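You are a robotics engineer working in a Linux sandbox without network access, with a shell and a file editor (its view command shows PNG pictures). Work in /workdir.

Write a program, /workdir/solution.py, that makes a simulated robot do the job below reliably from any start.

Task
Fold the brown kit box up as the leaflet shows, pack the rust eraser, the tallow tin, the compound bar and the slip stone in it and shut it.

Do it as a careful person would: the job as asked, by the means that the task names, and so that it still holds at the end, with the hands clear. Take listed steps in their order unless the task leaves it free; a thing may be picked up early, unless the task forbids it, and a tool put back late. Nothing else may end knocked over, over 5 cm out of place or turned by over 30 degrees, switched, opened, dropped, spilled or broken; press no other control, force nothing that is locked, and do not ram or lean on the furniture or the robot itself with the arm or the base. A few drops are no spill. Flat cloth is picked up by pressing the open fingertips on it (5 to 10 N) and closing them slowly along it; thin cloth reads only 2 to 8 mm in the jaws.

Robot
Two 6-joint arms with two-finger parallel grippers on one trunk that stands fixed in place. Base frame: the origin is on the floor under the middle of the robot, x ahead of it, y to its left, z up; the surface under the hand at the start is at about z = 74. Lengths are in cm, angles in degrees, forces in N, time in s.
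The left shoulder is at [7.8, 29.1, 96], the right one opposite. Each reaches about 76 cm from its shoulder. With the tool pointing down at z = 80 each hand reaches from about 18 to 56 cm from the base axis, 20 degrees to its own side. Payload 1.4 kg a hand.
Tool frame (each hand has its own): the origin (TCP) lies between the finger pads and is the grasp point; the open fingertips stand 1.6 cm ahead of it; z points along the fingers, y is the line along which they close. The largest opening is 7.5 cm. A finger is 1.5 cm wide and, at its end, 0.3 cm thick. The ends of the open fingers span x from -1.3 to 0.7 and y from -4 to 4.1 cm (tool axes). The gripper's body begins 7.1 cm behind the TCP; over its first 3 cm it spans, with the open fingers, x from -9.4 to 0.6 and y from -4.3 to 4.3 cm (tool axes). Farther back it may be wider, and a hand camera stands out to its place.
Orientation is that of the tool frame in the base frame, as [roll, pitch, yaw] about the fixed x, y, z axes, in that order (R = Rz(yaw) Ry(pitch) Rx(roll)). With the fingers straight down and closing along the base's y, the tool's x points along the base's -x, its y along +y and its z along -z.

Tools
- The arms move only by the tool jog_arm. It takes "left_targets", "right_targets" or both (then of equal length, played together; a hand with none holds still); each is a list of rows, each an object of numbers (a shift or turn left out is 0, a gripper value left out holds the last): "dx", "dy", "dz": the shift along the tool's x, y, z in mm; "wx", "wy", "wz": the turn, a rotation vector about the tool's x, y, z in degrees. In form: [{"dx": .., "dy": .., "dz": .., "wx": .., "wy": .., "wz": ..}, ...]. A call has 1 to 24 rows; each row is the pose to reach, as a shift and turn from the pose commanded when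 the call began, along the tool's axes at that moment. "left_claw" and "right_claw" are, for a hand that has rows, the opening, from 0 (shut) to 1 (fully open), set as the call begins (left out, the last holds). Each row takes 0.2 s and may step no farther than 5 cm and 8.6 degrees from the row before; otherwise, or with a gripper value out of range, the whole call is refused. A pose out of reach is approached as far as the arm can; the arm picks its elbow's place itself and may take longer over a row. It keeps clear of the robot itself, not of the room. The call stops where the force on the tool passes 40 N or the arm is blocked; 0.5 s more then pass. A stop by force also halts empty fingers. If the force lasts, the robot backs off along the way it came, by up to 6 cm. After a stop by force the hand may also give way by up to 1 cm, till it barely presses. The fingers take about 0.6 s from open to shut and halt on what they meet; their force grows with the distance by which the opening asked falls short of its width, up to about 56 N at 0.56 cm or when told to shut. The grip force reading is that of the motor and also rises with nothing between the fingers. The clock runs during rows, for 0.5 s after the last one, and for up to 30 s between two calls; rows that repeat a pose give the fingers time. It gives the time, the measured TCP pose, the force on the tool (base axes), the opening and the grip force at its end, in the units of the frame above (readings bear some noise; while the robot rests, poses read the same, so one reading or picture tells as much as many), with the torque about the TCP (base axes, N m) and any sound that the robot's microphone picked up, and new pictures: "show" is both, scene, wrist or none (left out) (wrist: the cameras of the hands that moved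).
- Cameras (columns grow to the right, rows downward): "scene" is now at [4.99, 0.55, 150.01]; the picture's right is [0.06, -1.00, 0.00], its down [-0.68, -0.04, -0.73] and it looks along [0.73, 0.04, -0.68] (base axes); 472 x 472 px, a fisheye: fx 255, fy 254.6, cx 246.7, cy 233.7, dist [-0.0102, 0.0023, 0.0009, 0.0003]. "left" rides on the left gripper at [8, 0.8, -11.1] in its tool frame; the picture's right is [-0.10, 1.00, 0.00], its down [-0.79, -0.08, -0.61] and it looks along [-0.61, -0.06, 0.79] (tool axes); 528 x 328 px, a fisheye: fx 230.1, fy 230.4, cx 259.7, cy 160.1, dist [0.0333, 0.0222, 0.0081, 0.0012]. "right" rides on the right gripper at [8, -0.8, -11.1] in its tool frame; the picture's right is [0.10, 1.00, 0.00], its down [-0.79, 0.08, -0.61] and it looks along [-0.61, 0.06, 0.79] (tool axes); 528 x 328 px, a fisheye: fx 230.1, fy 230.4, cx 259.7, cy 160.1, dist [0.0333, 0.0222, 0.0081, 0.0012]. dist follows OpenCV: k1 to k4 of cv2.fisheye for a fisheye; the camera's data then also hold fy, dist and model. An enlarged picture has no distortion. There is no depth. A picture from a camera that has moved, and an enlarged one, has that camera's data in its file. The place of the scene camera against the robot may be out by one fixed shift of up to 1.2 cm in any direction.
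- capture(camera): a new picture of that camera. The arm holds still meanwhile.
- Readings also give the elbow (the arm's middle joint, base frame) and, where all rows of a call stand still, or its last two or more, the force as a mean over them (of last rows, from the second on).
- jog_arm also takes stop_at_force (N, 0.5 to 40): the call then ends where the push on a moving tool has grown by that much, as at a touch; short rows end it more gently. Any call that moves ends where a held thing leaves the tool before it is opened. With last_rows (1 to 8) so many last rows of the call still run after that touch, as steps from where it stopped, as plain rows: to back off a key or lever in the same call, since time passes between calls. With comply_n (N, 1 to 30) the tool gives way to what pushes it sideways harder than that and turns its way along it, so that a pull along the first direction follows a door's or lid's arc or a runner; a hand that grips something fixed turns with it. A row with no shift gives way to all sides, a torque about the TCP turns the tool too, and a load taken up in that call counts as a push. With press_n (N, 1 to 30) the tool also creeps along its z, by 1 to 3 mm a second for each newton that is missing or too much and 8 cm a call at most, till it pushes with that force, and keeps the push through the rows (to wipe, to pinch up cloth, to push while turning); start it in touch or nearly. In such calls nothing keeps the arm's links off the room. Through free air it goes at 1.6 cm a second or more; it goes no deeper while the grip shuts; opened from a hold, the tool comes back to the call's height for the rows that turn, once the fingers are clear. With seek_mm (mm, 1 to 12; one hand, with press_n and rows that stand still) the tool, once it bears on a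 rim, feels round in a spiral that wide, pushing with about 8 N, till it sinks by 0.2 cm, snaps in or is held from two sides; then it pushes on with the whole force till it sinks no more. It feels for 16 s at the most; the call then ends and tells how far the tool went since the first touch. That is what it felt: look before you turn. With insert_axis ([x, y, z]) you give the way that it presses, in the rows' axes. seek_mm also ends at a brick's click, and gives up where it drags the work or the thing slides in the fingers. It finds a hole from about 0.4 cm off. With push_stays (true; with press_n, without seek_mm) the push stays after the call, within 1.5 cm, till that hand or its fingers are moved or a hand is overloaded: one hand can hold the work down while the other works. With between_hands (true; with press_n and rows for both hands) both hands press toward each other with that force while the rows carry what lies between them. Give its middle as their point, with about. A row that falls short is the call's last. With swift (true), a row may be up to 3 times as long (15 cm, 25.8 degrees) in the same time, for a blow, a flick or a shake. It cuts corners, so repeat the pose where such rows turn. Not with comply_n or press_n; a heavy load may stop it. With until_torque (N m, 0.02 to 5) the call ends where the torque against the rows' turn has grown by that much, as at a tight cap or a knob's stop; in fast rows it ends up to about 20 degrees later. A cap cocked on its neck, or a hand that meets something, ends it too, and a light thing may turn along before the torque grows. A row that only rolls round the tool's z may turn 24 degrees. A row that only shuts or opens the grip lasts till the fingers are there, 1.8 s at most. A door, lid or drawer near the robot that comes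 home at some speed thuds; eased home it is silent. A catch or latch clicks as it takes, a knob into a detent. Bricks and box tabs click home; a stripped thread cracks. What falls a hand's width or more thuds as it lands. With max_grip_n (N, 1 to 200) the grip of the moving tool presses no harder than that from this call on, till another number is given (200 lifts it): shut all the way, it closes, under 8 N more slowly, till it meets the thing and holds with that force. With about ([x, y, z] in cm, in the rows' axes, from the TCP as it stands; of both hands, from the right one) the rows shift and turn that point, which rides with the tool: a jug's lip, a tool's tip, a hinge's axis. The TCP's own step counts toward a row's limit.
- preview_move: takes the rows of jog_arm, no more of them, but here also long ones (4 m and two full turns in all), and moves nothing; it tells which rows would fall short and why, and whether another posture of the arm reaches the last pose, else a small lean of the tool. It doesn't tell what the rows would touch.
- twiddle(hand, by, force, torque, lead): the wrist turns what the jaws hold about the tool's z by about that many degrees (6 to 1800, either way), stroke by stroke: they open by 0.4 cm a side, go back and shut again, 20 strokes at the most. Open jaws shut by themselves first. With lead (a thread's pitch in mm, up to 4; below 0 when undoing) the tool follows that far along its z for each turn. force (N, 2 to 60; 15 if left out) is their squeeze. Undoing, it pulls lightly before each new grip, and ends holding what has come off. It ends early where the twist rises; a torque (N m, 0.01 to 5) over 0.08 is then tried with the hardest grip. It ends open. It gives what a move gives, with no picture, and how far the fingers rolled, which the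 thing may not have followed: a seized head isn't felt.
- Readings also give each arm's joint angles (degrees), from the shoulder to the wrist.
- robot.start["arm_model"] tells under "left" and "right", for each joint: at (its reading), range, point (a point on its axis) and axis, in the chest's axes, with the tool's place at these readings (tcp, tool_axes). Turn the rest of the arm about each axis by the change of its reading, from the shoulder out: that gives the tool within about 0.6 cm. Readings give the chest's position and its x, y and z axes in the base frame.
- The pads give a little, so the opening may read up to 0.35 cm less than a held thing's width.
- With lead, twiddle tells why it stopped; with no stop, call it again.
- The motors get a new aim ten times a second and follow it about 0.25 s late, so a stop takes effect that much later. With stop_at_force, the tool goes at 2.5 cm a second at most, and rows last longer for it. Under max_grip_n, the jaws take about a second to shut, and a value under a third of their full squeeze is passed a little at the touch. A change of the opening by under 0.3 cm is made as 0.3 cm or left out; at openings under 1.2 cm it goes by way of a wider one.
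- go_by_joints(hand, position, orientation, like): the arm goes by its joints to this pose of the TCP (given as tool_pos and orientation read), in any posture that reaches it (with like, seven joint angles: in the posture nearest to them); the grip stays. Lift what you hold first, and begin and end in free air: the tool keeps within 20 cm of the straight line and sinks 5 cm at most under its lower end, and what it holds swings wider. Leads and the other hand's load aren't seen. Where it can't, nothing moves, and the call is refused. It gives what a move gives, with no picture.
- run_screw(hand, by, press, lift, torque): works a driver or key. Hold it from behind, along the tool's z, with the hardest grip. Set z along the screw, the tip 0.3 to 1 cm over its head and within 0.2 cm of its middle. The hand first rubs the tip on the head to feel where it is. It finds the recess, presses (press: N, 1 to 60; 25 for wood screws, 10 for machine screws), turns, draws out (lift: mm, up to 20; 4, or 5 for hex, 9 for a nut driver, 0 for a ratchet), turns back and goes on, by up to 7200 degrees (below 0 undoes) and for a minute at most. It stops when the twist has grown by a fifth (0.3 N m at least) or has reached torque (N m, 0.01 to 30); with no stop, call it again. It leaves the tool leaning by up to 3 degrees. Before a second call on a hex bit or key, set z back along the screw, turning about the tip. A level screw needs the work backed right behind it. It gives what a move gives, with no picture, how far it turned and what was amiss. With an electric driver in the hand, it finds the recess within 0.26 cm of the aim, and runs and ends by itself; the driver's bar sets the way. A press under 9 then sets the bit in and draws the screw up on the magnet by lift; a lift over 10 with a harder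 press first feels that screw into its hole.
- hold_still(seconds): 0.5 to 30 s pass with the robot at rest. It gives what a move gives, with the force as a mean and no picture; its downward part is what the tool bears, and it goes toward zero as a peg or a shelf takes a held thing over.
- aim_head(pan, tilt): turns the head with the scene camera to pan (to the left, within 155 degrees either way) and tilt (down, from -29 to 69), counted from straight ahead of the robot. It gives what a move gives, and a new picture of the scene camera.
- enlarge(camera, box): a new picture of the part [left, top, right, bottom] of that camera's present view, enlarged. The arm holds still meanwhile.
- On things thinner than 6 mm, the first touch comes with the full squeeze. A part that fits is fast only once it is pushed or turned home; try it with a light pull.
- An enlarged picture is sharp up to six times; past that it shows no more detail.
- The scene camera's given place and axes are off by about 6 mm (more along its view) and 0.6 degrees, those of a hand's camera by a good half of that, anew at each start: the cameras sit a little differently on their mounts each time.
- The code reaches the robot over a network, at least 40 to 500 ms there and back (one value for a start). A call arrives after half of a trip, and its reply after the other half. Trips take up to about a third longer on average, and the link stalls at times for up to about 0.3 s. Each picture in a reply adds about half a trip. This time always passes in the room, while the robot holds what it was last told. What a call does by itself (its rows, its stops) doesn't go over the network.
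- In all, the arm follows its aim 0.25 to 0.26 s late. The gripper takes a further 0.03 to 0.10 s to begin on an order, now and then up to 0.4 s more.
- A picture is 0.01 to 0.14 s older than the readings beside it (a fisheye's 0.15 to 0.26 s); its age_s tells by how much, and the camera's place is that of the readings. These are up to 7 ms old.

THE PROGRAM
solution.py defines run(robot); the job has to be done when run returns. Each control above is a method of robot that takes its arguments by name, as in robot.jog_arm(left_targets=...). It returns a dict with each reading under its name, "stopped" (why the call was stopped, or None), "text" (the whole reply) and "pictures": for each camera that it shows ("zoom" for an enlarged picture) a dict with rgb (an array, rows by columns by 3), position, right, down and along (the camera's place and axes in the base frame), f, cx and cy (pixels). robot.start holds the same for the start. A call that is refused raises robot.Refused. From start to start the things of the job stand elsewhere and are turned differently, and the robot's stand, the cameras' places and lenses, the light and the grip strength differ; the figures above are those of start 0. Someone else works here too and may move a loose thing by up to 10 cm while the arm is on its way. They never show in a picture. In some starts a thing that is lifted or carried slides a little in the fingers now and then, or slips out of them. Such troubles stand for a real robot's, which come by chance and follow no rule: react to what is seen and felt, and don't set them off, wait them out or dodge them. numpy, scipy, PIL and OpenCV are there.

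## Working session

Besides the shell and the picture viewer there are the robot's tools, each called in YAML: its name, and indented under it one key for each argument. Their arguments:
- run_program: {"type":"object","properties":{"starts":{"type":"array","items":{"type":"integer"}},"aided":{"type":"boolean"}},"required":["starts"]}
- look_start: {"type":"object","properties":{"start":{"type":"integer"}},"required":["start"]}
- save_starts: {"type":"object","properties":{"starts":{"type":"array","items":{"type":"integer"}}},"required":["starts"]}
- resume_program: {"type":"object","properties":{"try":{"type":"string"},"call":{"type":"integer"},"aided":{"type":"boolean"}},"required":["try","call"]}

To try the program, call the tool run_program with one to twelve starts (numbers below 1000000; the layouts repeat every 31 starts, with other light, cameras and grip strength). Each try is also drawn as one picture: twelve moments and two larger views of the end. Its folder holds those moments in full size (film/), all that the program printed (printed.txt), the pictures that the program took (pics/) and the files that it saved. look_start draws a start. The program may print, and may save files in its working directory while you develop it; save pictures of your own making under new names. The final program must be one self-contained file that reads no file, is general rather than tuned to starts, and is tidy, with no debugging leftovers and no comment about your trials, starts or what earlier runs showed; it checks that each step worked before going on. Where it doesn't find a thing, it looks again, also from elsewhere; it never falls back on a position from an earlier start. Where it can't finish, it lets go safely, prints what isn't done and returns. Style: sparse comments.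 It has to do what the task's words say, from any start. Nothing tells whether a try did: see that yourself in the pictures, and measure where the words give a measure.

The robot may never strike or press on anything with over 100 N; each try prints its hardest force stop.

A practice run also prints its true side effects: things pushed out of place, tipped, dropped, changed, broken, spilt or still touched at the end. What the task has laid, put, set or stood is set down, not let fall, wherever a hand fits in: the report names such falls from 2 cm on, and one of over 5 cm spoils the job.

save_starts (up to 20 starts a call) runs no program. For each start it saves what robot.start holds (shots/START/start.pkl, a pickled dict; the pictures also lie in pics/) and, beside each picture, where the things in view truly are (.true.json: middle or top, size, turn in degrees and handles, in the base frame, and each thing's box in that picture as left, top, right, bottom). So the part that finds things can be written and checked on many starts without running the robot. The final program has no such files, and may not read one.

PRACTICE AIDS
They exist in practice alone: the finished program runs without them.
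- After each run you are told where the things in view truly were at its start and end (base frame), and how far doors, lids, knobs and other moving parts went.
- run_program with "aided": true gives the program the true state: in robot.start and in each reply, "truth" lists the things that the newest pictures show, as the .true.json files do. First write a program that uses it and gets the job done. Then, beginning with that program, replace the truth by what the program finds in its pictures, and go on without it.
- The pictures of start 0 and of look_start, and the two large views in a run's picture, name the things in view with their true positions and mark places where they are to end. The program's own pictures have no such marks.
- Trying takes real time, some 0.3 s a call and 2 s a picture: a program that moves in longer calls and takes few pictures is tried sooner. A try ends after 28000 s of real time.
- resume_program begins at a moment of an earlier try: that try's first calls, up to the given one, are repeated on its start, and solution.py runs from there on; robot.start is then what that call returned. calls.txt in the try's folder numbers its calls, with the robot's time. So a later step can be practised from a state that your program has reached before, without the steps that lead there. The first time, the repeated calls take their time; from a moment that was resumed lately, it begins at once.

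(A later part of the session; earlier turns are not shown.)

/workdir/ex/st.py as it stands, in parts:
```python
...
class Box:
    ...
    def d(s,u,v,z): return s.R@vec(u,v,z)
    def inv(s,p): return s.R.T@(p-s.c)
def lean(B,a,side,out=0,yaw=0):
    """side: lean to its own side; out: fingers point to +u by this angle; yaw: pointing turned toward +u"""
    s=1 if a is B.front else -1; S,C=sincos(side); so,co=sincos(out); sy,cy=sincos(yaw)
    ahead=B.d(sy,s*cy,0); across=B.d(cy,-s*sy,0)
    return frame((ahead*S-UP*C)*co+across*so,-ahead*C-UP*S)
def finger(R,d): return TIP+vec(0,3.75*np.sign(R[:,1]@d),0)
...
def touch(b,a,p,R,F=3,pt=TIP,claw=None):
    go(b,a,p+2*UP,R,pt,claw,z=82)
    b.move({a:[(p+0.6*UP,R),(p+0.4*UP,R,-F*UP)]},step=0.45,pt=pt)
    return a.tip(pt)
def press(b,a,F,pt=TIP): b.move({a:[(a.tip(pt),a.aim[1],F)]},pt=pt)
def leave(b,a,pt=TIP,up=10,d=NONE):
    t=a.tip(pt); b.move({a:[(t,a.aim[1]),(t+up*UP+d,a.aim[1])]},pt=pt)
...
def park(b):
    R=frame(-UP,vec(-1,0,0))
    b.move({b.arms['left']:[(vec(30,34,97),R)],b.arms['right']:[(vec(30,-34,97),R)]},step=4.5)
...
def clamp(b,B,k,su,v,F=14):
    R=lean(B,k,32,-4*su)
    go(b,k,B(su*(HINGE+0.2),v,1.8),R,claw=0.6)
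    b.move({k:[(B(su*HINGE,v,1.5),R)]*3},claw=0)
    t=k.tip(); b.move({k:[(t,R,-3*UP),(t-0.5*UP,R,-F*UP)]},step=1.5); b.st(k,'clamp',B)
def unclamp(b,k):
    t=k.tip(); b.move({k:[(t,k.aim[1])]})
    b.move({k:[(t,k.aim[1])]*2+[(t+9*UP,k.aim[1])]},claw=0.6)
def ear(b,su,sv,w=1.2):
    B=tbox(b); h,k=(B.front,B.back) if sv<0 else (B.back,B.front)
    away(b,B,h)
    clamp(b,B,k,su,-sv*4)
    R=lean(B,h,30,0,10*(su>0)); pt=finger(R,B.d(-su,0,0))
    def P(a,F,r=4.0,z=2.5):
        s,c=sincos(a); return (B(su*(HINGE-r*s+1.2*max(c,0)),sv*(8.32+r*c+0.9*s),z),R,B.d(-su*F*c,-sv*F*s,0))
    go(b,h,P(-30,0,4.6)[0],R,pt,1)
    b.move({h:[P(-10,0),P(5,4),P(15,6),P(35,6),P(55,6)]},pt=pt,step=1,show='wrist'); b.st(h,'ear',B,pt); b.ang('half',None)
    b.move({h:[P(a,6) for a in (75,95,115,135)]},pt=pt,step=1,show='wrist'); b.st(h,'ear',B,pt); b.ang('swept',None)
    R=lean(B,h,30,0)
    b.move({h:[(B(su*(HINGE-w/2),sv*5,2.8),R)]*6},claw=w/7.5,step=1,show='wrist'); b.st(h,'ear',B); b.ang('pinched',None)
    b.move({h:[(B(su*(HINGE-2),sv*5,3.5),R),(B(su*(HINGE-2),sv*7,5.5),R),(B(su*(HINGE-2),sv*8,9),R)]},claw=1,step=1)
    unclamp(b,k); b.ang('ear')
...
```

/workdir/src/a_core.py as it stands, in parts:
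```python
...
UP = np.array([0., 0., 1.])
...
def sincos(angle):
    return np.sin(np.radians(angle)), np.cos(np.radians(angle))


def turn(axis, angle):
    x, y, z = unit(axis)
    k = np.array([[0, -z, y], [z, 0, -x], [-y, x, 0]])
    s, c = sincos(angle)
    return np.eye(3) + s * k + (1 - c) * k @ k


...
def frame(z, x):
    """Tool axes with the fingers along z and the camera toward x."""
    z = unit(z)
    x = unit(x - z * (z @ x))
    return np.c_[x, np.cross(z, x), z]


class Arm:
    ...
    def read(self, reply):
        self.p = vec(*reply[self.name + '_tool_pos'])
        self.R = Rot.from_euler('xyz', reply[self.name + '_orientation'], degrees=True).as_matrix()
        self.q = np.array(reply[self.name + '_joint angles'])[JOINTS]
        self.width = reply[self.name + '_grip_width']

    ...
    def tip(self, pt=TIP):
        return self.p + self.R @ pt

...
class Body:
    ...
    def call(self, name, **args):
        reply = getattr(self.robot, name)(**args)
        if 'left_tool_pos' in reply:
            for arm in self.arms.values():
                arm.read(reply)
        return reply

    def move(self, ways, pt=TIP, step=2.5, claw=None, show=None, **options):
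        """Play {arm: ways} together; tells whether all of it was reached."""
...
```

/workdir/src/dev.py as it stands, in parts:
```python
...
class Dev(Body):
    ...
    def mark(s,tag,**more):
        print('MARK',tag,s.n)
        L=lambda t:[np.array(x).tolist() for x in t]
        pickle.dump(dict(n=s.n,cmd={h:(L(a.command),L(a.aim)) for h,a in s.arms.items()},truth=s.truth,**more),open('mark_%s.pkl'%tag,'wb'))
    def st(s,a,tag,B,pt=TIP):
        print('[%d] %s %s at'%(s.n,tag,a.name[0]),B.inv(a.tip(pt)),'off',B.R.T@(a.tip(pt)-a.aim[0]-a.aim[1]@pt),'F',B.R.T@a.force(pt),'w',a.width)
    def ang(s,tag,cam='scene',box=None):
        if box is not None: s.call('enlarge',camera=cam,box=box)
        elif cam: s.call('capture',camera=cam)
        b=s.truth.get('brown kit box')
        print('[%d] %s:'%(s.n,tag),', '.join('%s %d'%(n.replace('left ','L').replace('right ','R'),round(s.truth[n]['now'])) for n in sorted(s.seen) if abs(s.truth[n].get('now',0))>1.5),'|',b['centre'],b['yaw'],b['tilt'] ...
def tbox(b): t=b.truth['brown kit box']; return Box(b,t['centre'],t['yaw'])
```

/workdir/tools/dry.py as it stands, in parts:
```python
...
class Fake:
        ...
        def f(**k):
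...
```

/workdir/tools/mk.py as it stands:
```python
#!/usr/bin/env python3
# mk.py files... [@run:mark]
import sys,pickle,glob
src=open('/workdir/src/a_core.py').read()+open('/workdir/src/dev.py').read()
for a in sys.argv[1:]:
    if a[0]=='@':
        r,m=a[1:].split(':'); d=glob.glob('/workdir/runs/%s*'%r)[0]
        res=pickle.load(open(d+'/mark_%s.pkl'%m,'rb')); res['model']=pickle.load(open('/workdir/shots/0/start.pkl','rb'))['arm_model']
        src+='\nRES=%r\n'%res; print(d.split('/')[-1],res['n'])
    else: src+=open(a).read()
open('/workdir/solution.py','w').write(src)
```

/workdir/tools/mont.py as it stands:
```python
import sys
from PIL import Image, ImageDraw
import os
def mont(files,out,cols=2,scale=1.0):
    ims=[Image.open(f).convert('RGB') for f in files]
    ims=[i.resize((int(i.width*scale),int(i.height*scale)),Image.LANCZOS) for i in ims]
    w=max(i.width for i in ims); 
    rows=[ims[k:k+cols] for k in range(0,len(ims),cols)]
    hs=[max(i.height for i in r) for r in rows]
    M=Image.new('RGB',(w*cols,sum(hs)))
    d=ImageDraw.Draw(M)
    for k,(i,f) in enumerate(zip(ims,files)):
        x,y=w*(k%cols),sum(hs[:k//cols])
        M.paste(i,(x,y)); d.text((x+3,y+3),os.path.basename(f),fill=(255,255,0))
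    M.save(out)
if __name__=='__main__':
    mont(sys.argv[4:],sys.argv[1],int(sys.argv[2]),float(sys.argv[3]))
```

resume_program:
  try: "027_start1"
  call: 65
  aided: true

```text
start 1: the program ran to its end; ended at 322 s after 50 calls; force stops 0; side effects: none; picture: runs/029_start1/film.png
truly, at the start (base frame, cm): brown kit box middle [43.0, -5.8, 74.1], turned 5.0 degrees; rust eraser middle [28.8, 29.8, 75.0], turned -16.0 degrees; brown kit box inside top [43.0, -5.7, 74.3], turned 5.0 degrees; tallow tin middle [32.6, -39.8, 75.0], turned 162.0 degrees; compound bar middle [45.7, 39.8, 75.0], turned -84.0 degrees; slip stone middle [56.1, -33.9, 74.9], turned 162.0 degrees; brown kit box left front ear middle [31.7, -18.2, 74.1], turned to -0.0 degrees (shut 90.0, open 0.0); brown kit box left side middle [30.7, -7.0, 74.1], turned to 0.0 degrees (shut 90.0, open 0.0); brown kit box left back ear middle [29.6, 4.2, 74.1], turned to 0.0 degrees (shut 90.0, open 0.0); brown kit box left lid wing middle [29.6, 15.7, 74.1], turned to 0.0 degrees (shut 90.0, open 0.0); brown kit box front wall middle [44.1, -17.2, 74.1], turned to -0.0 degrees (shut 90.0, open 0.0); brown kit box wall top middle [44.4, -20.3, 74.1], turned to -0.0 degrees (shut 90.0, open 0.0); brown kit box inner wall middle [44.7, -23.3, 74.1], turned to -0.0 degrees (shut 90.0, open 0.0); brown kit box back wall middle [41.9, 5.5, 74.1], turned to -0.0 degrees (shut 90.0, open 0.0); brown kit box lid middle [40.9, 16.4, 74.1], turned to 0.0 degrees (shut 90.0, open 0.0); brown kit box lid flap middle [39.9, 26.8, 74.1], turned to 0.0 degrees (shut 90.0, open 0.0)
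truly, at the end (base frame, cm): brown kit box middle [40.2, -7.3, 74.2], turned 0.0 degrees; rust eraser middle [28.2, 30.0, 75.0], turned -20.0 degrees; brown kit box inside top [40.2, -7.1, 74.3], turned 0.0 degrees; tallow tin middle [32.6, -39.8, 75.0], turned 162.0 degrees; compound bar middle [45.7, 39.8, 75.0], turned -84.0 degrees; slip stone middle [56.1, -33.9, 74.9], turned 162.0 degrees; brown kit box lid flap middle [40.0, 25.5, 74.1], turned to -0.0 degrees (shut 90.0, open 0.0); brown kit box left front ear middle [33.2, -15.7, 77.3], turned to 88.8 degrees (shut 90.0, open 0.0); brown kit box inner wall middle [40.3, -24.8, 74.2], turned to -0.0 degrees (shut 90.0, open 0.0); brown kit box wall top middle [40.3, -21.8, 74.2], turned to 0.2 degrees (shut 90.0, open 0.0); brown kit box left lid wing middle [28.7, 15.3, 74.2], turned to 1.2 degrees (shut 90.0, open 0.0); brown kit box front wall middle [40.3, -18.7, 74.2], turned to 0.1 degrees (shut 90.0, open 0.0); brown kit box lid middle [40.1, 15.0, 74.1], turned to 0.0 degrees (shut 90.0, open 0.0); brown kit box right front ear middle [47.3, -15.6, 77.2], turned to 88.8 degrees (shut 90.0, open 0.0); brown kit box left side middle [30.2, -7.4, 76.9], turned to 82.6 degrees (shut 90.0, open 0.0); brown kit box left back ear middle [31.8, 3.4, 77.1], turned to 35.8 degrees (shut 90.0, open 0.0)
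truly, parts that move: brown kit box left front ear turns from 90 (shut) to 0 (open) degrees: -0 at the start, -0.8 to 172 on the way, 88.8 at the end; brown kit box left side turns from 90 (shut) to 0 (open) degrees: 0 at the start, 0 to 90 on the way, 82.6 at the end; brown kit box left back ear turns from 90 (shut) to 0 (open) degrees: 0 at the start, -0.9 to 35.9 on the way, 35.8 at the end; brown kit box left lid wing turns from 90 (shut) to 0 (open) degrees: 0 at the start, 0 to 1.3 on the way, 1.2 at the end; brown kit box front wall turns from 90 (shut) to 0 (open) degrees: -0 at the start, -0 to 0.2 on the way, 0.1 at the end; brown kit box wall top turns from 90 (shut) to 0 (open) degrees: -0 at the start, -0 to 0.2 on the way, 0.2 at the end; brown kit box inner wall turns from 90 (shut) to 0 (open) degrees: -0 at the start, -0 to -0 on the way, -0 at the end; brown kit box back wall turns from 90 (shut) to 0 (open) degrees: -0 at the start, -0.3 to 0.4 on the way, -0 at the end
] 3.0 0
[77] ear: Lfront ear 98, Lside 82, Rfront ear -13 | [41.4, -6.9, 74.2] 5.0 0
[81] clamp l at [9.6 4.2 1.7] off [-0.1  0.2  0.1] F [  0.3  -0.6 -14.5] w 0.22
  [82]  right hand out of reach, approached as far as the arm can: row 5 (row 5: the arm can't take that pose from this posture; short by 0.4 cm and 0.0 degrees)
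[83] ear r at [ 3.7 -8.9  2.6] off [-3.3  2.5  0.1] F [0.5 0.6 0.7] w 7.49
[83] half: Lfront ear 98, Rback ear -13, Rfront ear 87, Rside 87 | [41.3, -6.8, 74.1] 4.0 0
[84] ear r at [ 9.1 -4.   3.9] off [2.2 2.2 1.4] F [ 2.   0.7 -0.3] w 7.49
[84] swept: Lfront ear 98, Rback ear -13, Rfront ear 172, Rside 87 | [41.3, -6.8, 74.1] 4.0 0
[85] ear r at [ 9.5 -4.5  3.4] off [0.4 0.5 0.6] F [ 0.1 -0.5 -1.2] w 1.26
[85] pinched: Lfront ear 98, Rback ear -13, Rfront ear 167, Rside 87 | [41.4, -6.9, 74.1] 4.0 0
[89] ear: Lfront ear 98, Lside 82, Rback ear -13, Rfront ear 95, Rside 87 | [41.4, -6.9, 74.1] 4.0 0
MARK ear2 89
[93] clamp r at [ 9.4 -4.2  1.4] off [-0.1 -0.3  0.1] F [  0.5   0.7 -14.3] w 0.22
[95] ear l at [4.5 9.3 2.5] off [-2.6 -2.  -0. ] F [-0.3 -0.4  1.2] w 7.49
[95] half: Lfront ear 98, Rback ear 86, Rfront ear 92, Rside 84 | [40.9, -6.9, 74.2] 4.0 0
[96] ear l at [8.9 4.3 4.4] off [ 2.1 -1.9  1.9] F [ 2.  -1.8 -1.7] w 7.49
[96] swept: Lfront ear 98, Lside 82, Rback ear 172, Rfront ear 92, Rside 83 | [40.9, -6.9, 74.2] 4.0 0
[97] ear l at [9.5 4.2 4.1] off [ 0.5 -0.8  1.3] F [ 0.5  0.2 -3.2] w 1.04
[97] pinched: Lfront ear 98, Rback ear 172, Rfront ear 92, Rside 84 | [41.0, -6.8, 74.2] 3.0 0
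[101] ear: Lfront ear 98, Rback ear 98, Rfront ear 89, Rside 84 | [40.8, -6.9, 74.2] 4.0 0
[105] clamp r at [-10.3  -3.8   2. ] off [-0.5 -0.1  0.3] F [  1.7   2.2 -19.3] w 0.22
[107] ear l at [-4.   7.6  5.6] off [ 3.  -3.7  3.1] F [ 0.5 -1.  -1.1] w 7.45
[107] half: Lback ear 36, Lfront ear 89, Lside 90, Rback ear 98, Rfront ear 89 | [40.7, -7.4, 74.2] 0.0 0
[108] ear l at [-9.2  3.7  3.2] off [-2.4 -2.4  0.7] F [-0.  -0.6 -1.6] w 7.45
[108] swept: Lback ear 36, Lfront ear 89, Lside 90, Rback ear 98, Rfront ear 89, Rside 84 | [40.7, -7.4, 74.2] 0.0 0
[109] ear l at [-9.3  5.   2.8] off [-0.3 -0.  -0. ] F [ 0.2  0.3 -0.2] w 1.19
[109] pinched: Lback ear 36, Lfront ear 89, Lside 90, Rback ear 98, Rfront ear 89 | [40.6, -7.2, 74.2] 1.0 0
[113] ear: Lback ear 36, Lfront ear 89, Lside 83, Rback ear 98, Rfront ear 89 | [40.2, -7.3, 74.2] 0.0 0
[115] e: Lback ear 36, Lfront ear 89, Lside 83, Rfront ear 89 | [40.2, -7.3, 74.2] 0.0 0
MARK ears 115
```

```bash
cd /workdir; python3 - <<'E'
s=open('ex/st.py').read()
s=s.replace("P(-10,0),P(5,4),P(15,6),P(35,6),P(55,6)","P(-10,0),P(5,1.5),P(15,2.5),P(35,2.5),P(55,2.5)").replace("[P(a,6) for a in (75,95,115,135)]","[P(a,2.5) for a in (75,95,115,135)]")
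s=s.replace("t=k.tip(); b.move({k:[(t,R,-3*UP),(t-0.5*UP,R,-F*UP)]},step=1.5); b.st(k,'clamp',B)","t=k.tip()\n    if F: b.move({k:[(t,R,-3*UP),(t-0.5*UP,R,-F*UP)]},step=1.5); b.st(k,'clamp',B)")
s+='''
def square(B,a,side,out=0):
    """jaws along v, camera toward the robot"""
    s=1 if a is B.front else -1; S,C=sincos(side); so,co=sincos(out)
    return frame(B.d(so,s*S*co,-C*co),B.d(-1,0,0))
def prefront(b,top=32):
    B=tbox(b); f,k=B.front,B.back
    touch(b,f,B(0,-10.5,0.3),lean(B,f,35),4,claw=0); press(b,f,-15*UP); b.st(f,'hold',B)
    clamp(b,B,k,-1,4.5,0)
    H=B(0,-8.66,0); t=k.tip(); R=k.aim[1]; ax=np.cross(B.d(0,1,0),UP)
    def W(a,F): Q=turn(ax,a); return H+Q@(t-H),Q@R,Q@UP*F
    b.move({k:[W(a,min(a/4,3)) for a in (4,8,12,20,top)]},step=1.5,show='both'); b.ang('tilt',None); b.st(k,'top',B)
    b.call('hold_still',seconds=2)
    b.move({k:[W(20,1),W(10,0)]},step=1.5)
    b.move({f:[(f.tip(),f.aim[1],-2*UP),(f.tip()+B.d(0,-1,3),f.aim[1])],k:[W(10,0),W(5,0),W(0,0)]},step=1); unclamp(b,k); leave(b,f); b.ang('set')
def front(b):
    B=tbox(b); f,k=B.front,B.back
    touch(b,k,B(0,3,0.3),lean(B,k,34),4,claw=0); press(b,k,B.d(0,-2,-16)); b.st(k,'hold',B)
    R=square(B,f,25); pt=finger(R,B.d(0,-1,0))
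    t=touch(b,f,B(0,-22,0),R,2,pt,1); z=B.inv(t)[2]
    def A(a,F,r=11.6,drop=0,R=R): s,c=sincos(a); s2,c2=sincos(max(a,55)); return B(0,-8.66-r*c,z+r*s-drop),R,B.d(0,F*s2,F*c2)
    b.move({f:[(t,R,-1*UP),(B(0,-19.6,z),R,B.d(0,2,-1))]+[A(a,3.5,10.6,1.2) for a in (15,25,35,45,55,65,75)]},pt=pt,step=1.5,show='both'); b.ang('lift',None); b.st(f,'75',B,pt)
    b.move({f:[A(a,1,10.6,1.2) for a in (60,45)]+[(B(0,-22,8),R),(B(0,-22,13),R)]},pt=pt); b.ang('rest'); b.mark('frontup')
def roll(b):
    B=tbox(b); f,k=B.front,B.back
    R=square(B,f,35); pt=finger(R,B.d(0,1,0))+R.T@B.d(0,0.3,0)
    def A(a,F,r=9.8): s,c=sincos(a); return B(0,-8.66-r*c,0.5+r*s),R,B.d(0,F*s,F*c)
    def T(a,F,r,ln): s,c=sincos(a); return B(0,-8.4+r*s,6+r*c),square(B,f,ln),B.d(0,F*c,-F*s)
    b.move({f:[(B(0,-23,13),R),(B(0,-22,3.5),R),A(25,0),A(45,1.5),A(60,2.5),A(75,3),A(90,3.5)]},pt=pt,step=1.5,show='both'); b.ang('up',None); b.st(f,'90',B,pt)
    b.move({f:[T(10,6,4.3,35),T(30,6,4.3,30),T(60,6,4.3,22),T(90,6,4.2,15)]},pt=pt,step=1,show='both'); b.ang('over',None); b.st(f,'over',B,pt)
    b.move({f:[T(110,6,4.2,8),T(130,6,4.3,3),T(145,5,4.6,0)]},pt=pt,step=1,show='both'); b.ang('down',None); b.st(f,'down',B,pt)
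    R=square(B,f,0)
    b.move({f:[(B(0,-8.3,2.2),R)]*6},claw=0,step=1,show='both'); b.ang('pinched',None); b.st(f,'pinch',B)
    b.move({f:[(f.tip(),R)]*2+[(f.tip()+9*UP,R)]},claw=0.5); leave(b,k); b.ang('rolled')
'''
open('ex/st.py','w').write(s)
E
cat > ex/e13.py <<'E'
def run(robot):
    b=Dev(robot)
    ear(b,-1,1); b.mark('ears'); prefront(b); b.mark('pref'); front(b); roll(b); park(b); b.ang('e',box=[120,120,380,380]); b.mark('front')
E
python3 - <<'E'
import pickle
E
grep -n "MARK\|^\[101\]" runs/029_start1/printed.txt; tools/mk.py ex/st.py ex/e13.py @029:ears; python3 tools/dry.py 40.8 -6.9 3
```

```text
18:MARK ear2 89
26:[101] ear: Lfront ear 98, Rback ear 98, Rfront ear 89, Rside 84 | [40.8, -6.9, 74.2] 4.0 0
36:MARK ears 115
029_start1 115
   ! 123 ear:310 run:364 [('arms', 1.8, 'q', 'finger', 'body', 1.0)]
   ! 124 ear:311 run:364 [('arms', 1.7, 'q', 'finger', 'body', 0.0)]
MARK ears 126
MARK pref 138
MARK frontup 145
MARK front 153
```

resume_program:
  try: "029_start1"
  call: 115
  aided: true

```text
start 1: the program ran to its end; ended at 421 s after 43 calls; force stops 0; side effects: none; picture: runs/030_start1/film.png
truly, at the start (base frame, cm): brown kit box middle [43.0, -5.8, 74.1], turned 5.0 degrees; rust eraser middle [28.8, 29.8, 75.0], turned -16.0 degrees; brown kit box inside top [43.0, -5.7, 74.3], turned 5.0 degrees; tallow tin middle [32.6, -39.8, 75.0], turned 162.0 degrees; compound bar middle [45.7, 39.8, 75.0], turned -84.0 degrees; slip stone middle [56.1, -33.9, 74.9], turned 162.0 degrees; brown kit box left front ear middle [31.7, -18.2, 74.1], turned to -0.0 degrees (shut 90.0, open 0.0); brown kit box left side middle [30.7, -7.0, 74.1], turned to 0.0 degrees (shut 90.0, open 0.0); brown kit box left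 back ear middle [29.6, 4.2, 74.1], turned to 0.0 degrees (shut 90.0, open 0.0); brown kit box left lid wing middle [29.6, 15.7, 74.1], turned to 0.0 degrees (shut 90.0, open 0.0); brown kit box front wall middle [44.1, -17.2, 74.1], turned to -0.0 degrees (shut 90.0, open 0.0); brown kit box wall top middle [44.4, -20.3, 74.1], turned to -0.0 degrees (shut 90.0, open 0.0); brown kit box inner wall middle [44.7, -23.3, 74.1], turned to -0.0 degrees (shut 90.0, open 0.0); brown kit box back wall middle [41.9, 5.5, 74.1], turned to -0.0 degrees (shut 90.0, open 0.0); brown kit box lid middle [40.9, 16.4, 74.1], turned to 0.0 degrees (shut 90.0, open 0.0); brown kit box lid flap middle [39.9, 26.8, 74.1], turned to 0.0 degrees (shut 90.0, open 0.0)
truly, at the end (base frame, cm): brown kit box middle [39.0, -8.3, 74.1], turned -2.0 degrees; rust eraser middle [28.2, 30.0, 75.0], turned -20.0 degrees; brown kit box inside top [39.0, -8.1, 74.3], turned -2.0 degrees; tallow tin middle [32.6, -39.8, 75.0], turned 162.0 degrees; compound bar middle [45.7, 39.8, 75.0], turned -84.0 degrees; slip stone middle [56.1, -33.9, 74.9], turned 162.0 degrees; brown kit box inner wall middle [38.6, -18.2, 80.5], turned to 65.8 degrees (shut 90.0, open 0.0); brown kit box wall top middle [38.5, -20.5, 78.7], turned to 31.3 degrees (shut 90.0, open 0.0); brown kit box left front ear middle [31.6, -16.4, 77.3], turned to 88.2 degrees (shut 90.0, open 0.0); brown kit box lid flap middle [40.5, 24.4, 74.2], turned to 0.0 degrees (shut 90.0, open 0.0); brown kit box front wall middle [38.6, -18.7, 76.3], turned to 50.5 degrees (shut 90.0, open 0.0); brown kit box left lid wing middle [28.7, 14.9, 74.2], turned to 1.1 degrees (shut 90.0, open 0.0); brown kit box right front ear middle [45.5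, -16.9, 77.0], turned to 89.3 degrees (shut 90.0, open 0.0); brown kit box lid middle [40.0, 14.0, 74.2], turned to -0.1 degrees (shut 90.0, open 0.0); brown kit box left side middle [29.0, -7.9, 76.9], turned to 82.7 degrees (shut 90.0, open 0.0); brown kit box right side middle [48.8, -8.7, 76.9], turned to 87.7 degrees (shut 90.0, open 0.0)
truly, parts that move: brown kit box left front ear turns from 90 (shut) to 0 (open) degrees: -0 at the start, -0.8 to 172 on the way, 88.2 at the end; brown kit box left side turns from 90 (shut) to 0 (open) degrees: 0 at the start, 0 to 90.1 on the way, 82.7 at the end; brown kit box left back ear turns from 90 (shut) to 0 (open) degrees: 0 at the start, -0.9 to 166.4 on the way, 71.5 at the end; brown kit box left lid wing turns from 90 (shut) to 0 (open) degrees: 0 at the start, 0 to 1.3 on the way, 1.1 at the end; brown kit box front wall turns from 90 (shut) to 0 (open) degrees: -0 at the start, -0 to 90.9 on the way, 50.5 at the end; brown kit box wall top turns from 90 (shut) to 0 (open) degrees: -0 at the start, -0 to 60.3 on the way, 31.3 at the end; brown kit box inner wall turns from 90 (shut) to 0 (open) degrees: -0 at the start, -0 to 120 on the way, 65.8 at the end; brown kit box back wall turns from 90 (shut) to 0 (open) degrees: -0 at the start, -2.3 to 0.4 on the way, 0.1 at the end
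4.2] -4.0 0
[123] ear l at [-9.3  4.6  3.2] off [-0.3 -0.4  0.4] F [ 0.8 -0.1 -2.3] w 1.22
[123] pinched: Lback ear 166, Lfront ear 85, Lside 90, Rback ear 98, Rfront ear 89 | [39.7, -8.0, 74.2] -4.0 0
[127] ear: Lback ear 91, Lfront ear 85, Lside 83, Rback ear 98, Rfront ear 89 | [39.2, -8.1, 74.2] -4.0 0
MARK ears 127
[130] hold r at [ -0.9 -10.8   0.7] off [-0.2 -0.2 -0.2] F [  0.3   0.2 -14. ] w 0.0
[133] tilt: back wall -2, front wall 32, Lback ear 68, Lfront ear 85, Lside 85, Rback ear 98, Rfront ear 89, Rside 84 | [39.0, -9.5, 78.8] -3.0 32
[133] top l at [-10.1   1.5   8.9] off [-0.2  0.1  0.4] F [ 0.2 -1.2  0.5] w 0.22
[140] set: front wall 8, Lback ear 71, Lfront ear 85, Lside 83, Rback ear 98, Rfront ear 89 | [39.0, -8.0, 74.2] -2.0 0
MARK pref 140
[143] hold l at [-0.4  3.   0.7] off [-0.3 -0.1 -0.2] F [ -0.1  -1.4 -14.8] w 0.0
[146] lift: front wall 72, inner wall 6, Lback ear 71, Lfront ear 86, Lside 82, Rback ear 98, Rfront ear 89, Rside 84, wall top 7 | [39.0, -8.0, 74.1] -2.0 0
[146] 75 r at [ -0.6 -10.5   9.8] off [-0.6  0.9  0.2] F [1.2 1.7 1.4] w 7.49
[148] rest: front wall 34, Lback ear 71, Lfront ear 86, Lside 82, Rback ear 98, Rfront ear 89, Rside 84 | [39.0, -8.0, 74.1] -2.0 0
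MARK frontup 148
[150] up: front wall 88, inner wall 4, Lback ear 71, Lfront ear 89, Lside 82, Rback ear 98, Rfront ear 89, Rside 84, wall top 5 | [39.0, -8.1, 74.1] -2.0 0
[150] 90 r at [-0.3 -8.2 10.5] off [-0.3  0.4  0.2] F [0.7 1.9 0.3] w 7.49
[151] over: front wall 91, inner wall 18, Lback ear 71, Lfront ear 102, Lside 83, Rback ear 98, Rfront ear 99, Rside 84, wall top 60 | [39.0, -8.1, 74.1] -2.0 0
[151] over r at [-0.3 -3.6  6.6] off [-0.3  0.6  0.6] F [ 0.7 -0.6 -7.3] w 7.49
[152] down: front wall 88, inner wall 96, Lback ear 71, Lfront ear 89, Lside 87, Rback ear 98, Rfront ear 89, Rside 87, wall top 55 | [39.0, -8.1, 74.1] -2.0 0
[152] down r at [-0.4 -5.9  2.3] off [-0.4 -0.1  0.1] F [ 0.5 -3.8 -3.2] w 7.49
[153] pinched: front wall 90, inner wall 120, Lback ear 72, Lfront ear 90, Lside 88, Rback ear 98, Rfront ear 90, Rside 88, wall top 60 | [39.0, -8.3, 74.1] -2.0 0
[153] pinch r at [-0.4 -8.3  2.5] off [-0.4  0.   0.3] F [ 0.3  0.2 -2.1] w 0.83
[156] rolled: front wall 50, inner wall 66, Lback ear 72, Lfront ear 88, Lside 83, Rback ear 98, Rfront ear 89, Rside 88, wall top 31 | [39.0, -8.3, 74.1] -2.0 0
[158] e: front wall 50, inner wall 66, Lfront ear 88, Lside 83, Rfront ear 89, Rside 88, wall top 31 | [39.0, -8.3, 74.1] -2.0 0
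MARK front 158
```

```bash
cd /workdir; ls runs/030_start1/pics/*.png | tail -22 | xargs -n1 basename | tr '\n' ' '; R=runs/030_start1/pics; python3 tools/mont.py /tmp/a.png 3 1 $(ls $R/*right.png | tail -4) $(ls $R/*zoom.png | tail -1)
```

```text
147_zoom.png 154_left.png 155_left.png 156_left.png 161_scene.png 167_left.png 167_scene.png 174_scene.png 180_right.png 180_scene.png 182_scene.png 184_right.png 184_scene.png 185_right.png 185_scene.png 186_right.png 186_scene.png 187_right.png 187_scene.png 190_scene.png 192_zoom.png 
```

View /tmp/a.png

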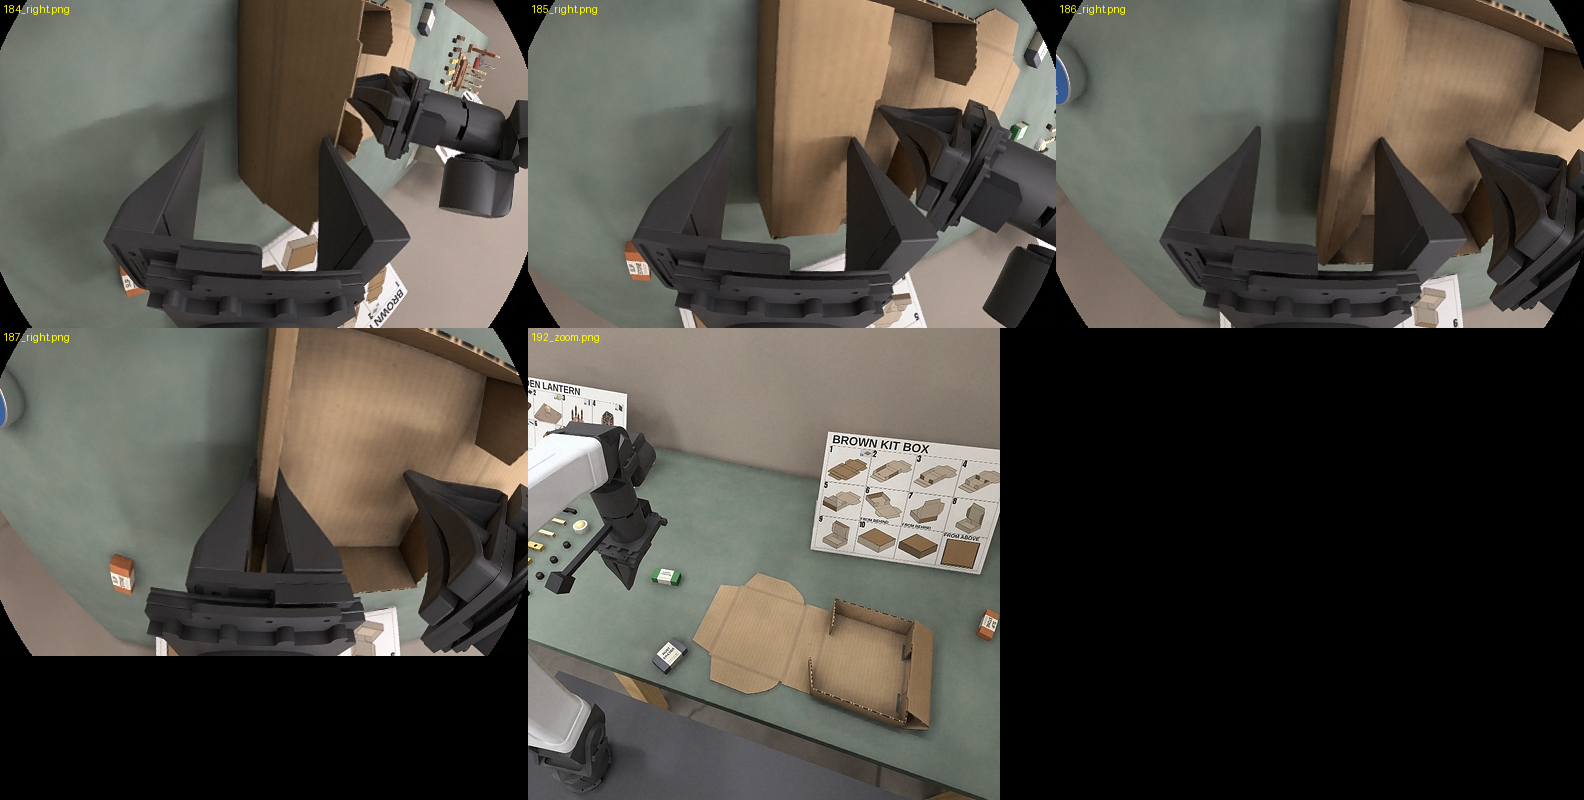

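```bash
cd /workdir; python3 - <<'E'
s=open('ex/st.py').read()
a=s.index('def roll(')
new='''def roll(b):
    B=tbox(b); f,k=B.front,B.back
    R=square(B,f,35); pt=finger(R,B.d(0,1,0))+R.T@B.d(0,0.3,0)
    def A(a,F,r=8.6): s,c=sincos(a); return B(0,-8.66-r*c,0.5+r*s),R,B.d(0,F*s,F*c)
    def T(a,F,r,ln,lag=0): s,c=sincos(a); s2,c2=sincos(a-lag); return B(0,-8.4+r*s,6+r*c),square(B,f,ln),B.d(0,F*c2,-F*s2)
    b.move({f:[(B(0,-23,13),R),(B(0,-21,3.5),R),A(25,0),A(45,1.5),A(60,2.5),A(75,3),A(90,3.5)]},pt=pt,step=1.5)
    b.move({f:[T(10,6,3,35),T(30,7,3,30),T(60,7.5,3,22),T(90,8,3,15)]},pt=pt,step=1,show='wrist'); b.ang('over',None); b.st(f,'over',B,pt)
    b.move({f:[T(105,9,3,8,15),T(120,9,3,3,25)]},pt=pt,step=1,show='wrist'); b.ang('120',None); b.st(f,'down',B,pt)
    b.move({f:[T(135,9,3.1,0,25),T(150,8,3.3,0,25)]},pt=pt,step=1,show='wrist'); b.ang('150',None); b.st(f,'down',B,pt)
    R=square(B,f,0)
    b.move({f:[(B(0,-8.3,3),R,-4*UP)]*4},claw=1.3/7.5,step=1,show='wrist'); b.ang('pinched',None); b.st(f,'pinch',B); b.mark('pinch')
    for w in (1.3,0.95):
        b.move({f:[(B(0,-8.3,2),R,-10*UP)]*4},claw=w/7.5,step=1,show='wrist'); b.ang('pinched',None); b.st(f,'pinch',B)
    b.move({f:[(B(0,-8.3,1.5),R,-20*UP)]*4},claw=0,max_grip_n=25,step=1,show='wrist'); b.ang('pinched',None); b.st(f,'pinch',B)
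    b.move({f:[(f.tip(),R)]*2+[(f.tip()+9*UP,R)]},claw=0.5,max_grip_n=200); leave(b,k); b.ang('rolled')
'''
open('ex/st.py','w').write(s[:a]+new)
E
cat > ex/e13.py <<'E'
def run(robot):
    b=Dev(robot)
    roll(b); b.mark('front')
E
tools/mk.py ex/st.py ex/e13.py @030:frontup; python3 tools/dry.py 39 -8 -2
```

```text
030_start1 148
MARK pinch 154
MARK front 159
```

resume_program:
  try: "030_start1"
  call: 148
  aided: true

```text
start 1: the program ran to its end; ended at 425 s after 12 calls; force stops 0; side effects: none; picture: runs/031_start1/film.png
truly, at the start (base frame, cm): brown kit box middle [43.0, -5.8, 74.1], turned 5.0 degrees; rust eraser middle [28.8, 29.8, 75.0], turned -16.0 degrees; brown kit box inside top [43.0, -5.7, 74.3], turned 5.0 degrees; tallow tin middle [32.6, -39.8, 75.0], turned 162.0 degrees; compound bar middle [45.7, 39.8, 75.0], turned -84.0 degrees; slip stone middle [56.1, -33.9, 74.9], turned 162.0 degrees; brown kit box left front ear middle [31.7, -18.2, 74.1], turned to -0.0 degrees (shut 90.0, open 0.0); brown kit box left side middle [30.7, -7.0, 74.1], turned to 0.0 degrees (shut 90.0, open 0.0); brown kit box left back ear middle [29.6, 4.2, 74.1], turned to 0.0 degrees (shut 90.0, open 0.0); brown kit box left lid wing middle [29.6, 15.7, 74.1], turned to 0.0 degrees (shut 90.0, open 0.0); brown kit box front wall middle [44.1, -17.2, 74.1], turned to -0.0 degrees (shut 90.0, open 0.0); brown kit box wall top middle [44.4, -20.3, 74.1], turned to -0.0 degrees (shut 90.0, open 0.0); brown kit box inner wall middle [44.7, -23.3, 74.1], turned to -0.0 degrees (shut 90.0, open 0.0); brown kit box back wall middle [41.9, 5.5, 74.1], turned to -0.0 degrees (shut 90.0, open 0.0); brown kit box lid middle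 [40.9, 16.4, 74.1], turned to 0.0 degrees (shut 90.0, open 0.0); brown kit box lid flap middle [39.9, 26.8, 74.1], turned to 0.0 degrees (shut 90.0, open 0.0)
truly, at the end (base frame, cm): brown kit box middle [39.0, -8.6, 74.1], turned -3.0 degrees; rust eraser middle [28.2, 30.0, 75.0], turned -20.0 degrees; brown kit box inside top [39.0, -8.4, 74.3], turned -3.0 degrees; tallow tin middle [32.6, -39.8, 75.0], turned 162.0 degrees; compound bar middle [45.7, 39.8, 75.0], turned -84.0 degrees; slip stone middle [56.1, -33.9, 74.9], turned 162.0 degrees; brown kit box wall top middle [38.6, -16.9, 79.8], turned to 71.0 degrees (shut 90.0, open 0.0); brown kit box inner wall middle [38.6, -16.5, 77.2], turned to 107.9 degrees (shut 90.0, open 0.0); brown kit box front wall middle [38.6, -17.2, 76.9], turned to 89.8 degrees (shut 90.0, open 0.0); brown kit box left back ear middle [32.5, 1.0, 77.0], turned to 71.6 degrees (shut 90.0, open 0.0); brown kit box right back ear middle [46.2, -1.0, 77.0], turned to 97.5 degrees (shut 90.0, open 0.0); brown kit box left front ear middle [31.8, -16.6, 77.0], turned to 89.6 degrees (shut 90.0, open 0.0); brown kit box right front ear middle [45.4, -17.2, 77.0], turned to 89.6 degrees (shut 90.0, open 0.0); brown kit box back wall middle [39.5, 2.8, 74.2], turned to 0.0 degrees (shut 90.0, open 0.0); brown kit box left side middle [29.3, -8.1, 76.9], turned to 88.4 degrees (shut 90.0, open 0.0); brown kit box right side middle [48.7, -9.0, 76.9], turned to 88.4 degrees (shut 90.0, open 0.0)
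truly, parts that move: brown kit box left front ear turns from 90 (shut) to 0 (open) degrees: -0 at the start, -0 to 103.6 on the way, 89.6 at the end; brown kit box left side turns from 90 (shut) to 0 (open) degrees: 0 at the start, 0 to 90.1 on the way, 88.4 at the end; brown kit box left back ear turns from 90 (shut) to 0 (open) degrees: 0 at the start, 0 to 166.4 on the way, 71.6 at the end; brown kit box left lid wing turns from 90 (shut) to 0 (open) degrees: 0 at the start, 0 to 1.2 on the way, 1.1 at the end; brown kit box front wall turns from 90 (shut) to 0 (open) degrees: -0 at the start, -0 to 91.2 on the way, 89.8 at the end; brown kit box wall top turns from 90 (shut) to 0 (open) degrees: -0 at the start, -0 to 75.1 on the way, 71 at the end; brown kit box inner wall turns from 90 (shut) to 0 (open) degrees: -0 at the start, -0 to 108.5 on the way, 107.9 at the end; brown kit box back wall turns from 90 (shut) to 0 (open) degrees: -0 at the start, -2.3 to 0.1 on the way, 0 at the end
[151] over: front wall 91, inner wall 15, Lback ear 71, Lfront ear 102, Lside 83, Rback ear 98, Rfront ear 99, Rside 83, wall top 59 | [39.0, -8.0, 74.1] -2.0 0
[151] over r at [-0.2 -4.8  6.5] off [-0.2  0.6  0.5] F [ 0.5 -0.6 -9.1] w 7.49
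[152] 120: front wall 91, inner wall 27, Lback ear 71, Lfront ear 104, Lside 86, Rback ear 98, Rfront ear 99, Rside 86, wall top 68 | [39.0, -8.1, 74.1] -2.0 0
[152] down r at [-0.2 -4.7  5.3] off [-0.2  1.1  0.8] F [  0.6  -1.8 -11.3] w 7.49
[153] 150: front wall 87, inner wall 68, Lback ear 71, Lfront ear 89, Lside 89, Rback ear 98, Rfront ear 89, Rside 89, wall top 74 | [39.0, -8.1, 74.1] -2.0 0
[153] down r at [-0.3 -6.2  3.4] off [-0.3  0.5  0.2] F [ 0.4 -5.4 -6.8] w 7.49
[154] pinched: front wall 89, inner wall 96, Lback ear 72, Lfront ear 90, Lside 89, Rback ear 98, Rfront ear 90, Rside 89, wall top 75 | [39.0, -8.6, 74.1] -3.0 0
[154] pinch r at [-0.3 -8.3  3. ] off [-0.3 -0.   0. ] F [ 0.4  0.  -4.2] w 1.37
MARK pinch 154
[155] pinched: front wall 89, inner wall 96, Lback ear 72, Lfront ear 90, Lside 88, Rback ear 98, Rfront ear 90, Rside 88, wall top 75 | [39.0, -8.6, 74.1] -3.0 0
[155] pinch r at [-0.2 -8.3  2.7] off [-0.2 -0.   0.7] F [  0.4   0.4 -13.9] w 1.4
[156] pinched: front wall 90, inner wall 102, Lback ear 72, Lfront ear 91, Lside 88, Rback ear 98, Rfront ear 91, Rside 88, wall top 70 | [39.0, -8.6, 74.1] -3.0 0
[156] pinch r at [-0.2 -8.3  2.7] off [-0.2 -0.   0.7] F [  0.4   0.4 -13.9] w 1.22
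[157] pinched: front wall 90, inner wall 108, Lback ear 72, Lfront ear 90, Lside 88, Rback ear 98, Rfront ear 90, Rside 88, wall top 72 | [39.0, -8.6, 74.1] -3.0 0
[157] pinch r at [-0.2 -8.5  2.5] off [-0.2 -0.2  1. ] F [  0.3   0.7 -25.1] w 0.9
[160] rolled: front wall 90, inner wall 108, Lback ear 72, Lfront ear 90, Lside 88, Rback ear 98, Rfront ear 90, Rside 88, wall top 71 | [39.0, -8.6, 74.1] -3.0 0
MARK front 160
```

```bash
cd /workdir; tail -5 runs/031_start1/calls.txt | cut -c1-300; grep -il click runs/031_start1/*; cat > ex/e13.py <<'E'
def run(robot):
    b=Dev(robot); B=tbox(b); f,k=B.front,B.back
    b.call('enlarge',camera='scene',box=[250,250,350,350])
    R=lean(B,f,0); R=square(B,f,0)@turn(UP,0)
    R=lean(B,f,0)
    touch(b,f,B(0,-8.2,5.8),R,3,claw=0)
    for F in (10,18,26,33):
        press(b,f,-F*UP); print(b.reply['text'][-200:].replace('\\n',' | ')); b.st(f,'p',B); b.ang('top')
    leave(b,f); park(b); b.ang('left'); b.call('enlarge',camera='scene',box=[250,250,350,350]); b.mark('seat')
E
tools/mk.py ex/st.py ex/e13.py @031:front; python3 tools/dry.py 39 -8 -2
```

```text
156 415.3 s jog_arm
157 418.6 s jog_arm
158 421.6 s jog_arm
159 424.2 s jog_arm
160 424.6 s capture
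031_start1 160




MARK seat 170grep: runs/031_start1/film: Is a directory
grep: runs/031_start1/pics: Is a directory
```

resume_program:
  try: "031_start1"
  call: 160
  aided: true

```text
start 1: the program ran to its end; ended at 443 s after 15 calls; force stops 0; side effects: none; picture: runs/032_start1/film.png
truly, at the start (base frame, cm): brown kit box middle [43.0, -5.8, 74.1], turned 5.0 degrees; rust eraser middle [28.8, 29.8, 75.0], turned -16.0 degrees; brown kit box inside top [43.0, -5.7, 74.3], turned 5.0 degrees; tallow tin middle [32.6, -39.8, 75.0], turned 162.0 degrees; compound bar middle [45.7, 39.8, 75.0], turned -84.0 degrees; slip stone middle [56.1, -33.9, 74.9], turned 162.0 degrees; brown kit box left front ear middle [31.7, -18.2, 74.1], turned to -0.0 degrees (shut 90.0, open 0.0); brown kit box left side middle [30.7, -7.0, 74.1], turned to 0.0 degrees (shut 90.0, open 0.0); brown kit box left back ear middle [29.6, 4.2, 74.1], turned to 0.0 degrees (shut 90.0, open 0.0); brown kit box left lid wing middle [29.6, 15.7, 74.1], turned to 0.0 degrees (shut 90.0, open 0.0); brown kit box front wall middle [44.1, -17.2, 74.1], turned to -0.0 degrees (shut 90.0, open 0.0); brown kit box wall top middle [44.4, -20.3, 74.1], turned to -0.0 degrees (shut 90.0, open 0.0); brown kit box inner wall middle [44.7, -23.3, 74.1], turned to -0.0 degrees (shut 90.0, open 0.0); brown kit box back wall middle [41.9, 5.5, 74.1], turned to -0.0 degrees (shut 90.0, open 0.0); brown kit box lid middle [40.9, 16.4, 74.1], turned to 0.0 degrees (shut 90.0, open 0.0); brown kit box lid flap middle [39.9, 26.8, 74.1], turned to 0.0 degrees (shut 90.0, open 0.0)
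truly, at the end (base frame, cm): brown kit box middle [39.0, -8.6, 74.1], turned -3.0 degrees; rust eraser middle [28.2, 30.0, 75.0], turned -20.0 degrees; brown kit box inside top [39.0, -8.4, 74.3], turned -3.0 degrees; tallow tin middle [32.6, -39.8, 75.0], turned 162.0 degrees; compound bar middle [45.7, 39.8, 75.0], turned -84.0 degrees; slip stone middle [56.1, -33.9, 74.9], turned 162.0 degrees; brown kit box wall top middle [38.6, -16.9, 79.8], turned to 71.0 degrees (shut 90.0, open 0.0); brown kit box left front ear middle [31.8, -16.6, 77.0], turned to 89.6 degrees (shut 90.0, open 0.0); brown kit box lid flap middle [40.5, 24.2, 74.2], turned to 0.0 degrees (shut 90.0, open 0.0); brown kit box front wall middle [38.6, -17.2, 76.9], turned to 89.8 degrees (shut 90.0, open 0.0); brown kit box inner wall middle [38.6, -16.5, 77.2], turned to 107.9 degrees (shut 90.0, open 0.0); brown kit box left lid wing middle [28.7, 14.6, 74.2], turned to 1.1 degrees (shut 90.0, open 0.0); brown kit box right front ear middle [45.4, -17.2, 77.0], turned to 89.6 degrees (shut 90.0, open 0.0); brown kit box lid middle [40.0, 13.7, 74.2], turned to -0.0 degrees (shut 90.0, open 0.0); brown kit box left side middle [29.3, -8.1, 76.9], turned to 88.4 degrees (shut 90.0, open 0.0); brown kit box right side middle [48.7, -9.0, 76.9], turned to 88.4 degrees (shut 90.0, open 0.0)
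truly, parts that move: brown kit box left front ear turns from 90 (shut) to 0 (open) degrees: -0 at the start, -0 to 103.6 on the way, 89.6 at the end; brown kit box left side turns from 90 (shut) to 0 (open) degrees: 0 at the start, 0 to 89.3 on the way, 88.4 at the end; brown kit box left back ear turns from 90 (shut) to 0 (open) degrees: 0 at the start, 0 to 71.6 on the way, 71.6 at the end; brown kit box left lid wing turns from 90 (shut) to 0 (open) degrees: 0 at the start, 0 to 1.1 on the way, 1.1 at the end; brown kit box front wall turns from 90 (shut) to 0 (open) degrees: -0 at the start, -0 to 91.2 on the way, 89.8 at the end; brown kit box wall top turns from 90 (shut) to 0 (open) degrees: -0 at the start, -0 to 75.1 on the way, 71 at the end; brown kit box inner wall turns from 90 (shut) to 0 (open) degrees: -0 at the start, -0 to 108.5 on the way, 107.9 at the end; brown kit box back wall turns from 90 (shut) to 0 (open) degrees: -0 at the start, -0 to 0.1 on the way, 0 at the end
 other arm; short by 0.8 cm and 1.0 degrees)
0 degrees)
right joints allow a turn about the tool's z of: [180.0, 0.0]
chest position: [0.0, -0.01, 96.0]
chest axes: [[1.0, 0.0, 0.0], [0.0, 1.0, 0.0], [0.0, 0.0, 1.0]]
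head pan, tilt: [17.9, 47.8]
[164] p r at [ 0.1 -8.2  7.3] off [-0. -0. -0.] F [0. 0. 0.] w 0.0
[165] top: front wall 90, inner wall 108, Lback ear 72, Lfront ear 90, Lside 88, Rback ear 98, Rfront ear 90, Rside 88, wall top 71 | [39.0, -8.6, 74.1] -3.0 0
  [166]  right hand out of reach, approached as far as the arm can: row 1 (row 1: the arm would meet the other arm; short by 1.0 cm and 1.0 degrees)
0 degrees)
right joints allow a turn about the tool's z of: [180.0, 0.0]
chest position: [0.0, -0.01, 96.0]
chest axes: [[1.0, 0.0, 0.0], [0.0, 1.0, 0.0], [0.0, 0.0, 1.0]]
head pan, tilt: [17.9, 47.8]
[166] p r at [ 0.1 -8.2  7.3] off [-0. -0. -0.] F [0. 0. 0.] w 0.0
[167] top: front wall 90, inner wall 108, Lback ear 72, Lfront ear 90, Lside 88, Rback ear 98, Rfront ear 90, Rside 88, wall top 71 | [39.0, -8.6, 74.1] -3.0 0
  [168]  right hand out of reach, approached as far as the arm can: row 1 (row 1: the arm would meet the other arm; short by 1.0 cm and 1.0 degrees)
0 degrees)
right joints allow a turn about the tool's z of: [180.0, 0.0]
chest position: [0.0, -0.01, 96.0]
chest axes: [[1.0, 0.0, 0.0], [0.0, 1.0, 0.0], [0.0, 0.0, 1.0]]
head pan, tilt: [17.9, 47.8]
[168] p r at [ 0.1 -8.2  7.2] off [-0. -0. -0.] F [0. 0. 0.] w 0.0
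[169] top: front wall 90, inner wall 108, Lback ear 72, Lfront ear 90, Lside 88, Rback ear 98, Rfront ear 90, Rside 88, wall top 71 | [39.0, -8.6, 74.1] -3.0 0
  [170]  right hand out of reach, approached as far as the arm can: row 1 (row 1: the arm would meet the other arm; short by 1.1 cm and 2.0 degrees)
0 degrees)
right joints allow a turn about the tool's z of: [180.0, 0.0]
chest position: [0.0, -0.01, 96.0]
chest axes: [[1.0, 0.0, 0.0], [0.0, 1.0, 0.0], [0.0, 0.0, 1.0]]
head pan, tilt: [17.9, 47.8]
[170] p r at [ 0.1 -8.2  7.2] off [ 0. -0. -0.] F [0. 0. 0.] w 0.0
[171] top: front wall 90, inner wall 108, Lback ear 72, Lfront ear 90, Lside 88, Rback ear 98, Rfront ear 90, Rside 88, wall top 71 | [39.0, -8.6, 74.1] -3.0 0
  [172]  right hand out of reach, approached as far as the arm can: row 3 (row 3: the arm would meet the other arm; short by 0.4 cm and 0.0 degrees)
[174] left: front wall 90, inner wall 108, Lfront ear 90, Lside 88, Rfront ear 90, Rside 88, wall top 71 | [39.0, -8.6, 74.1] -3.0 0
MARK seat 175
```

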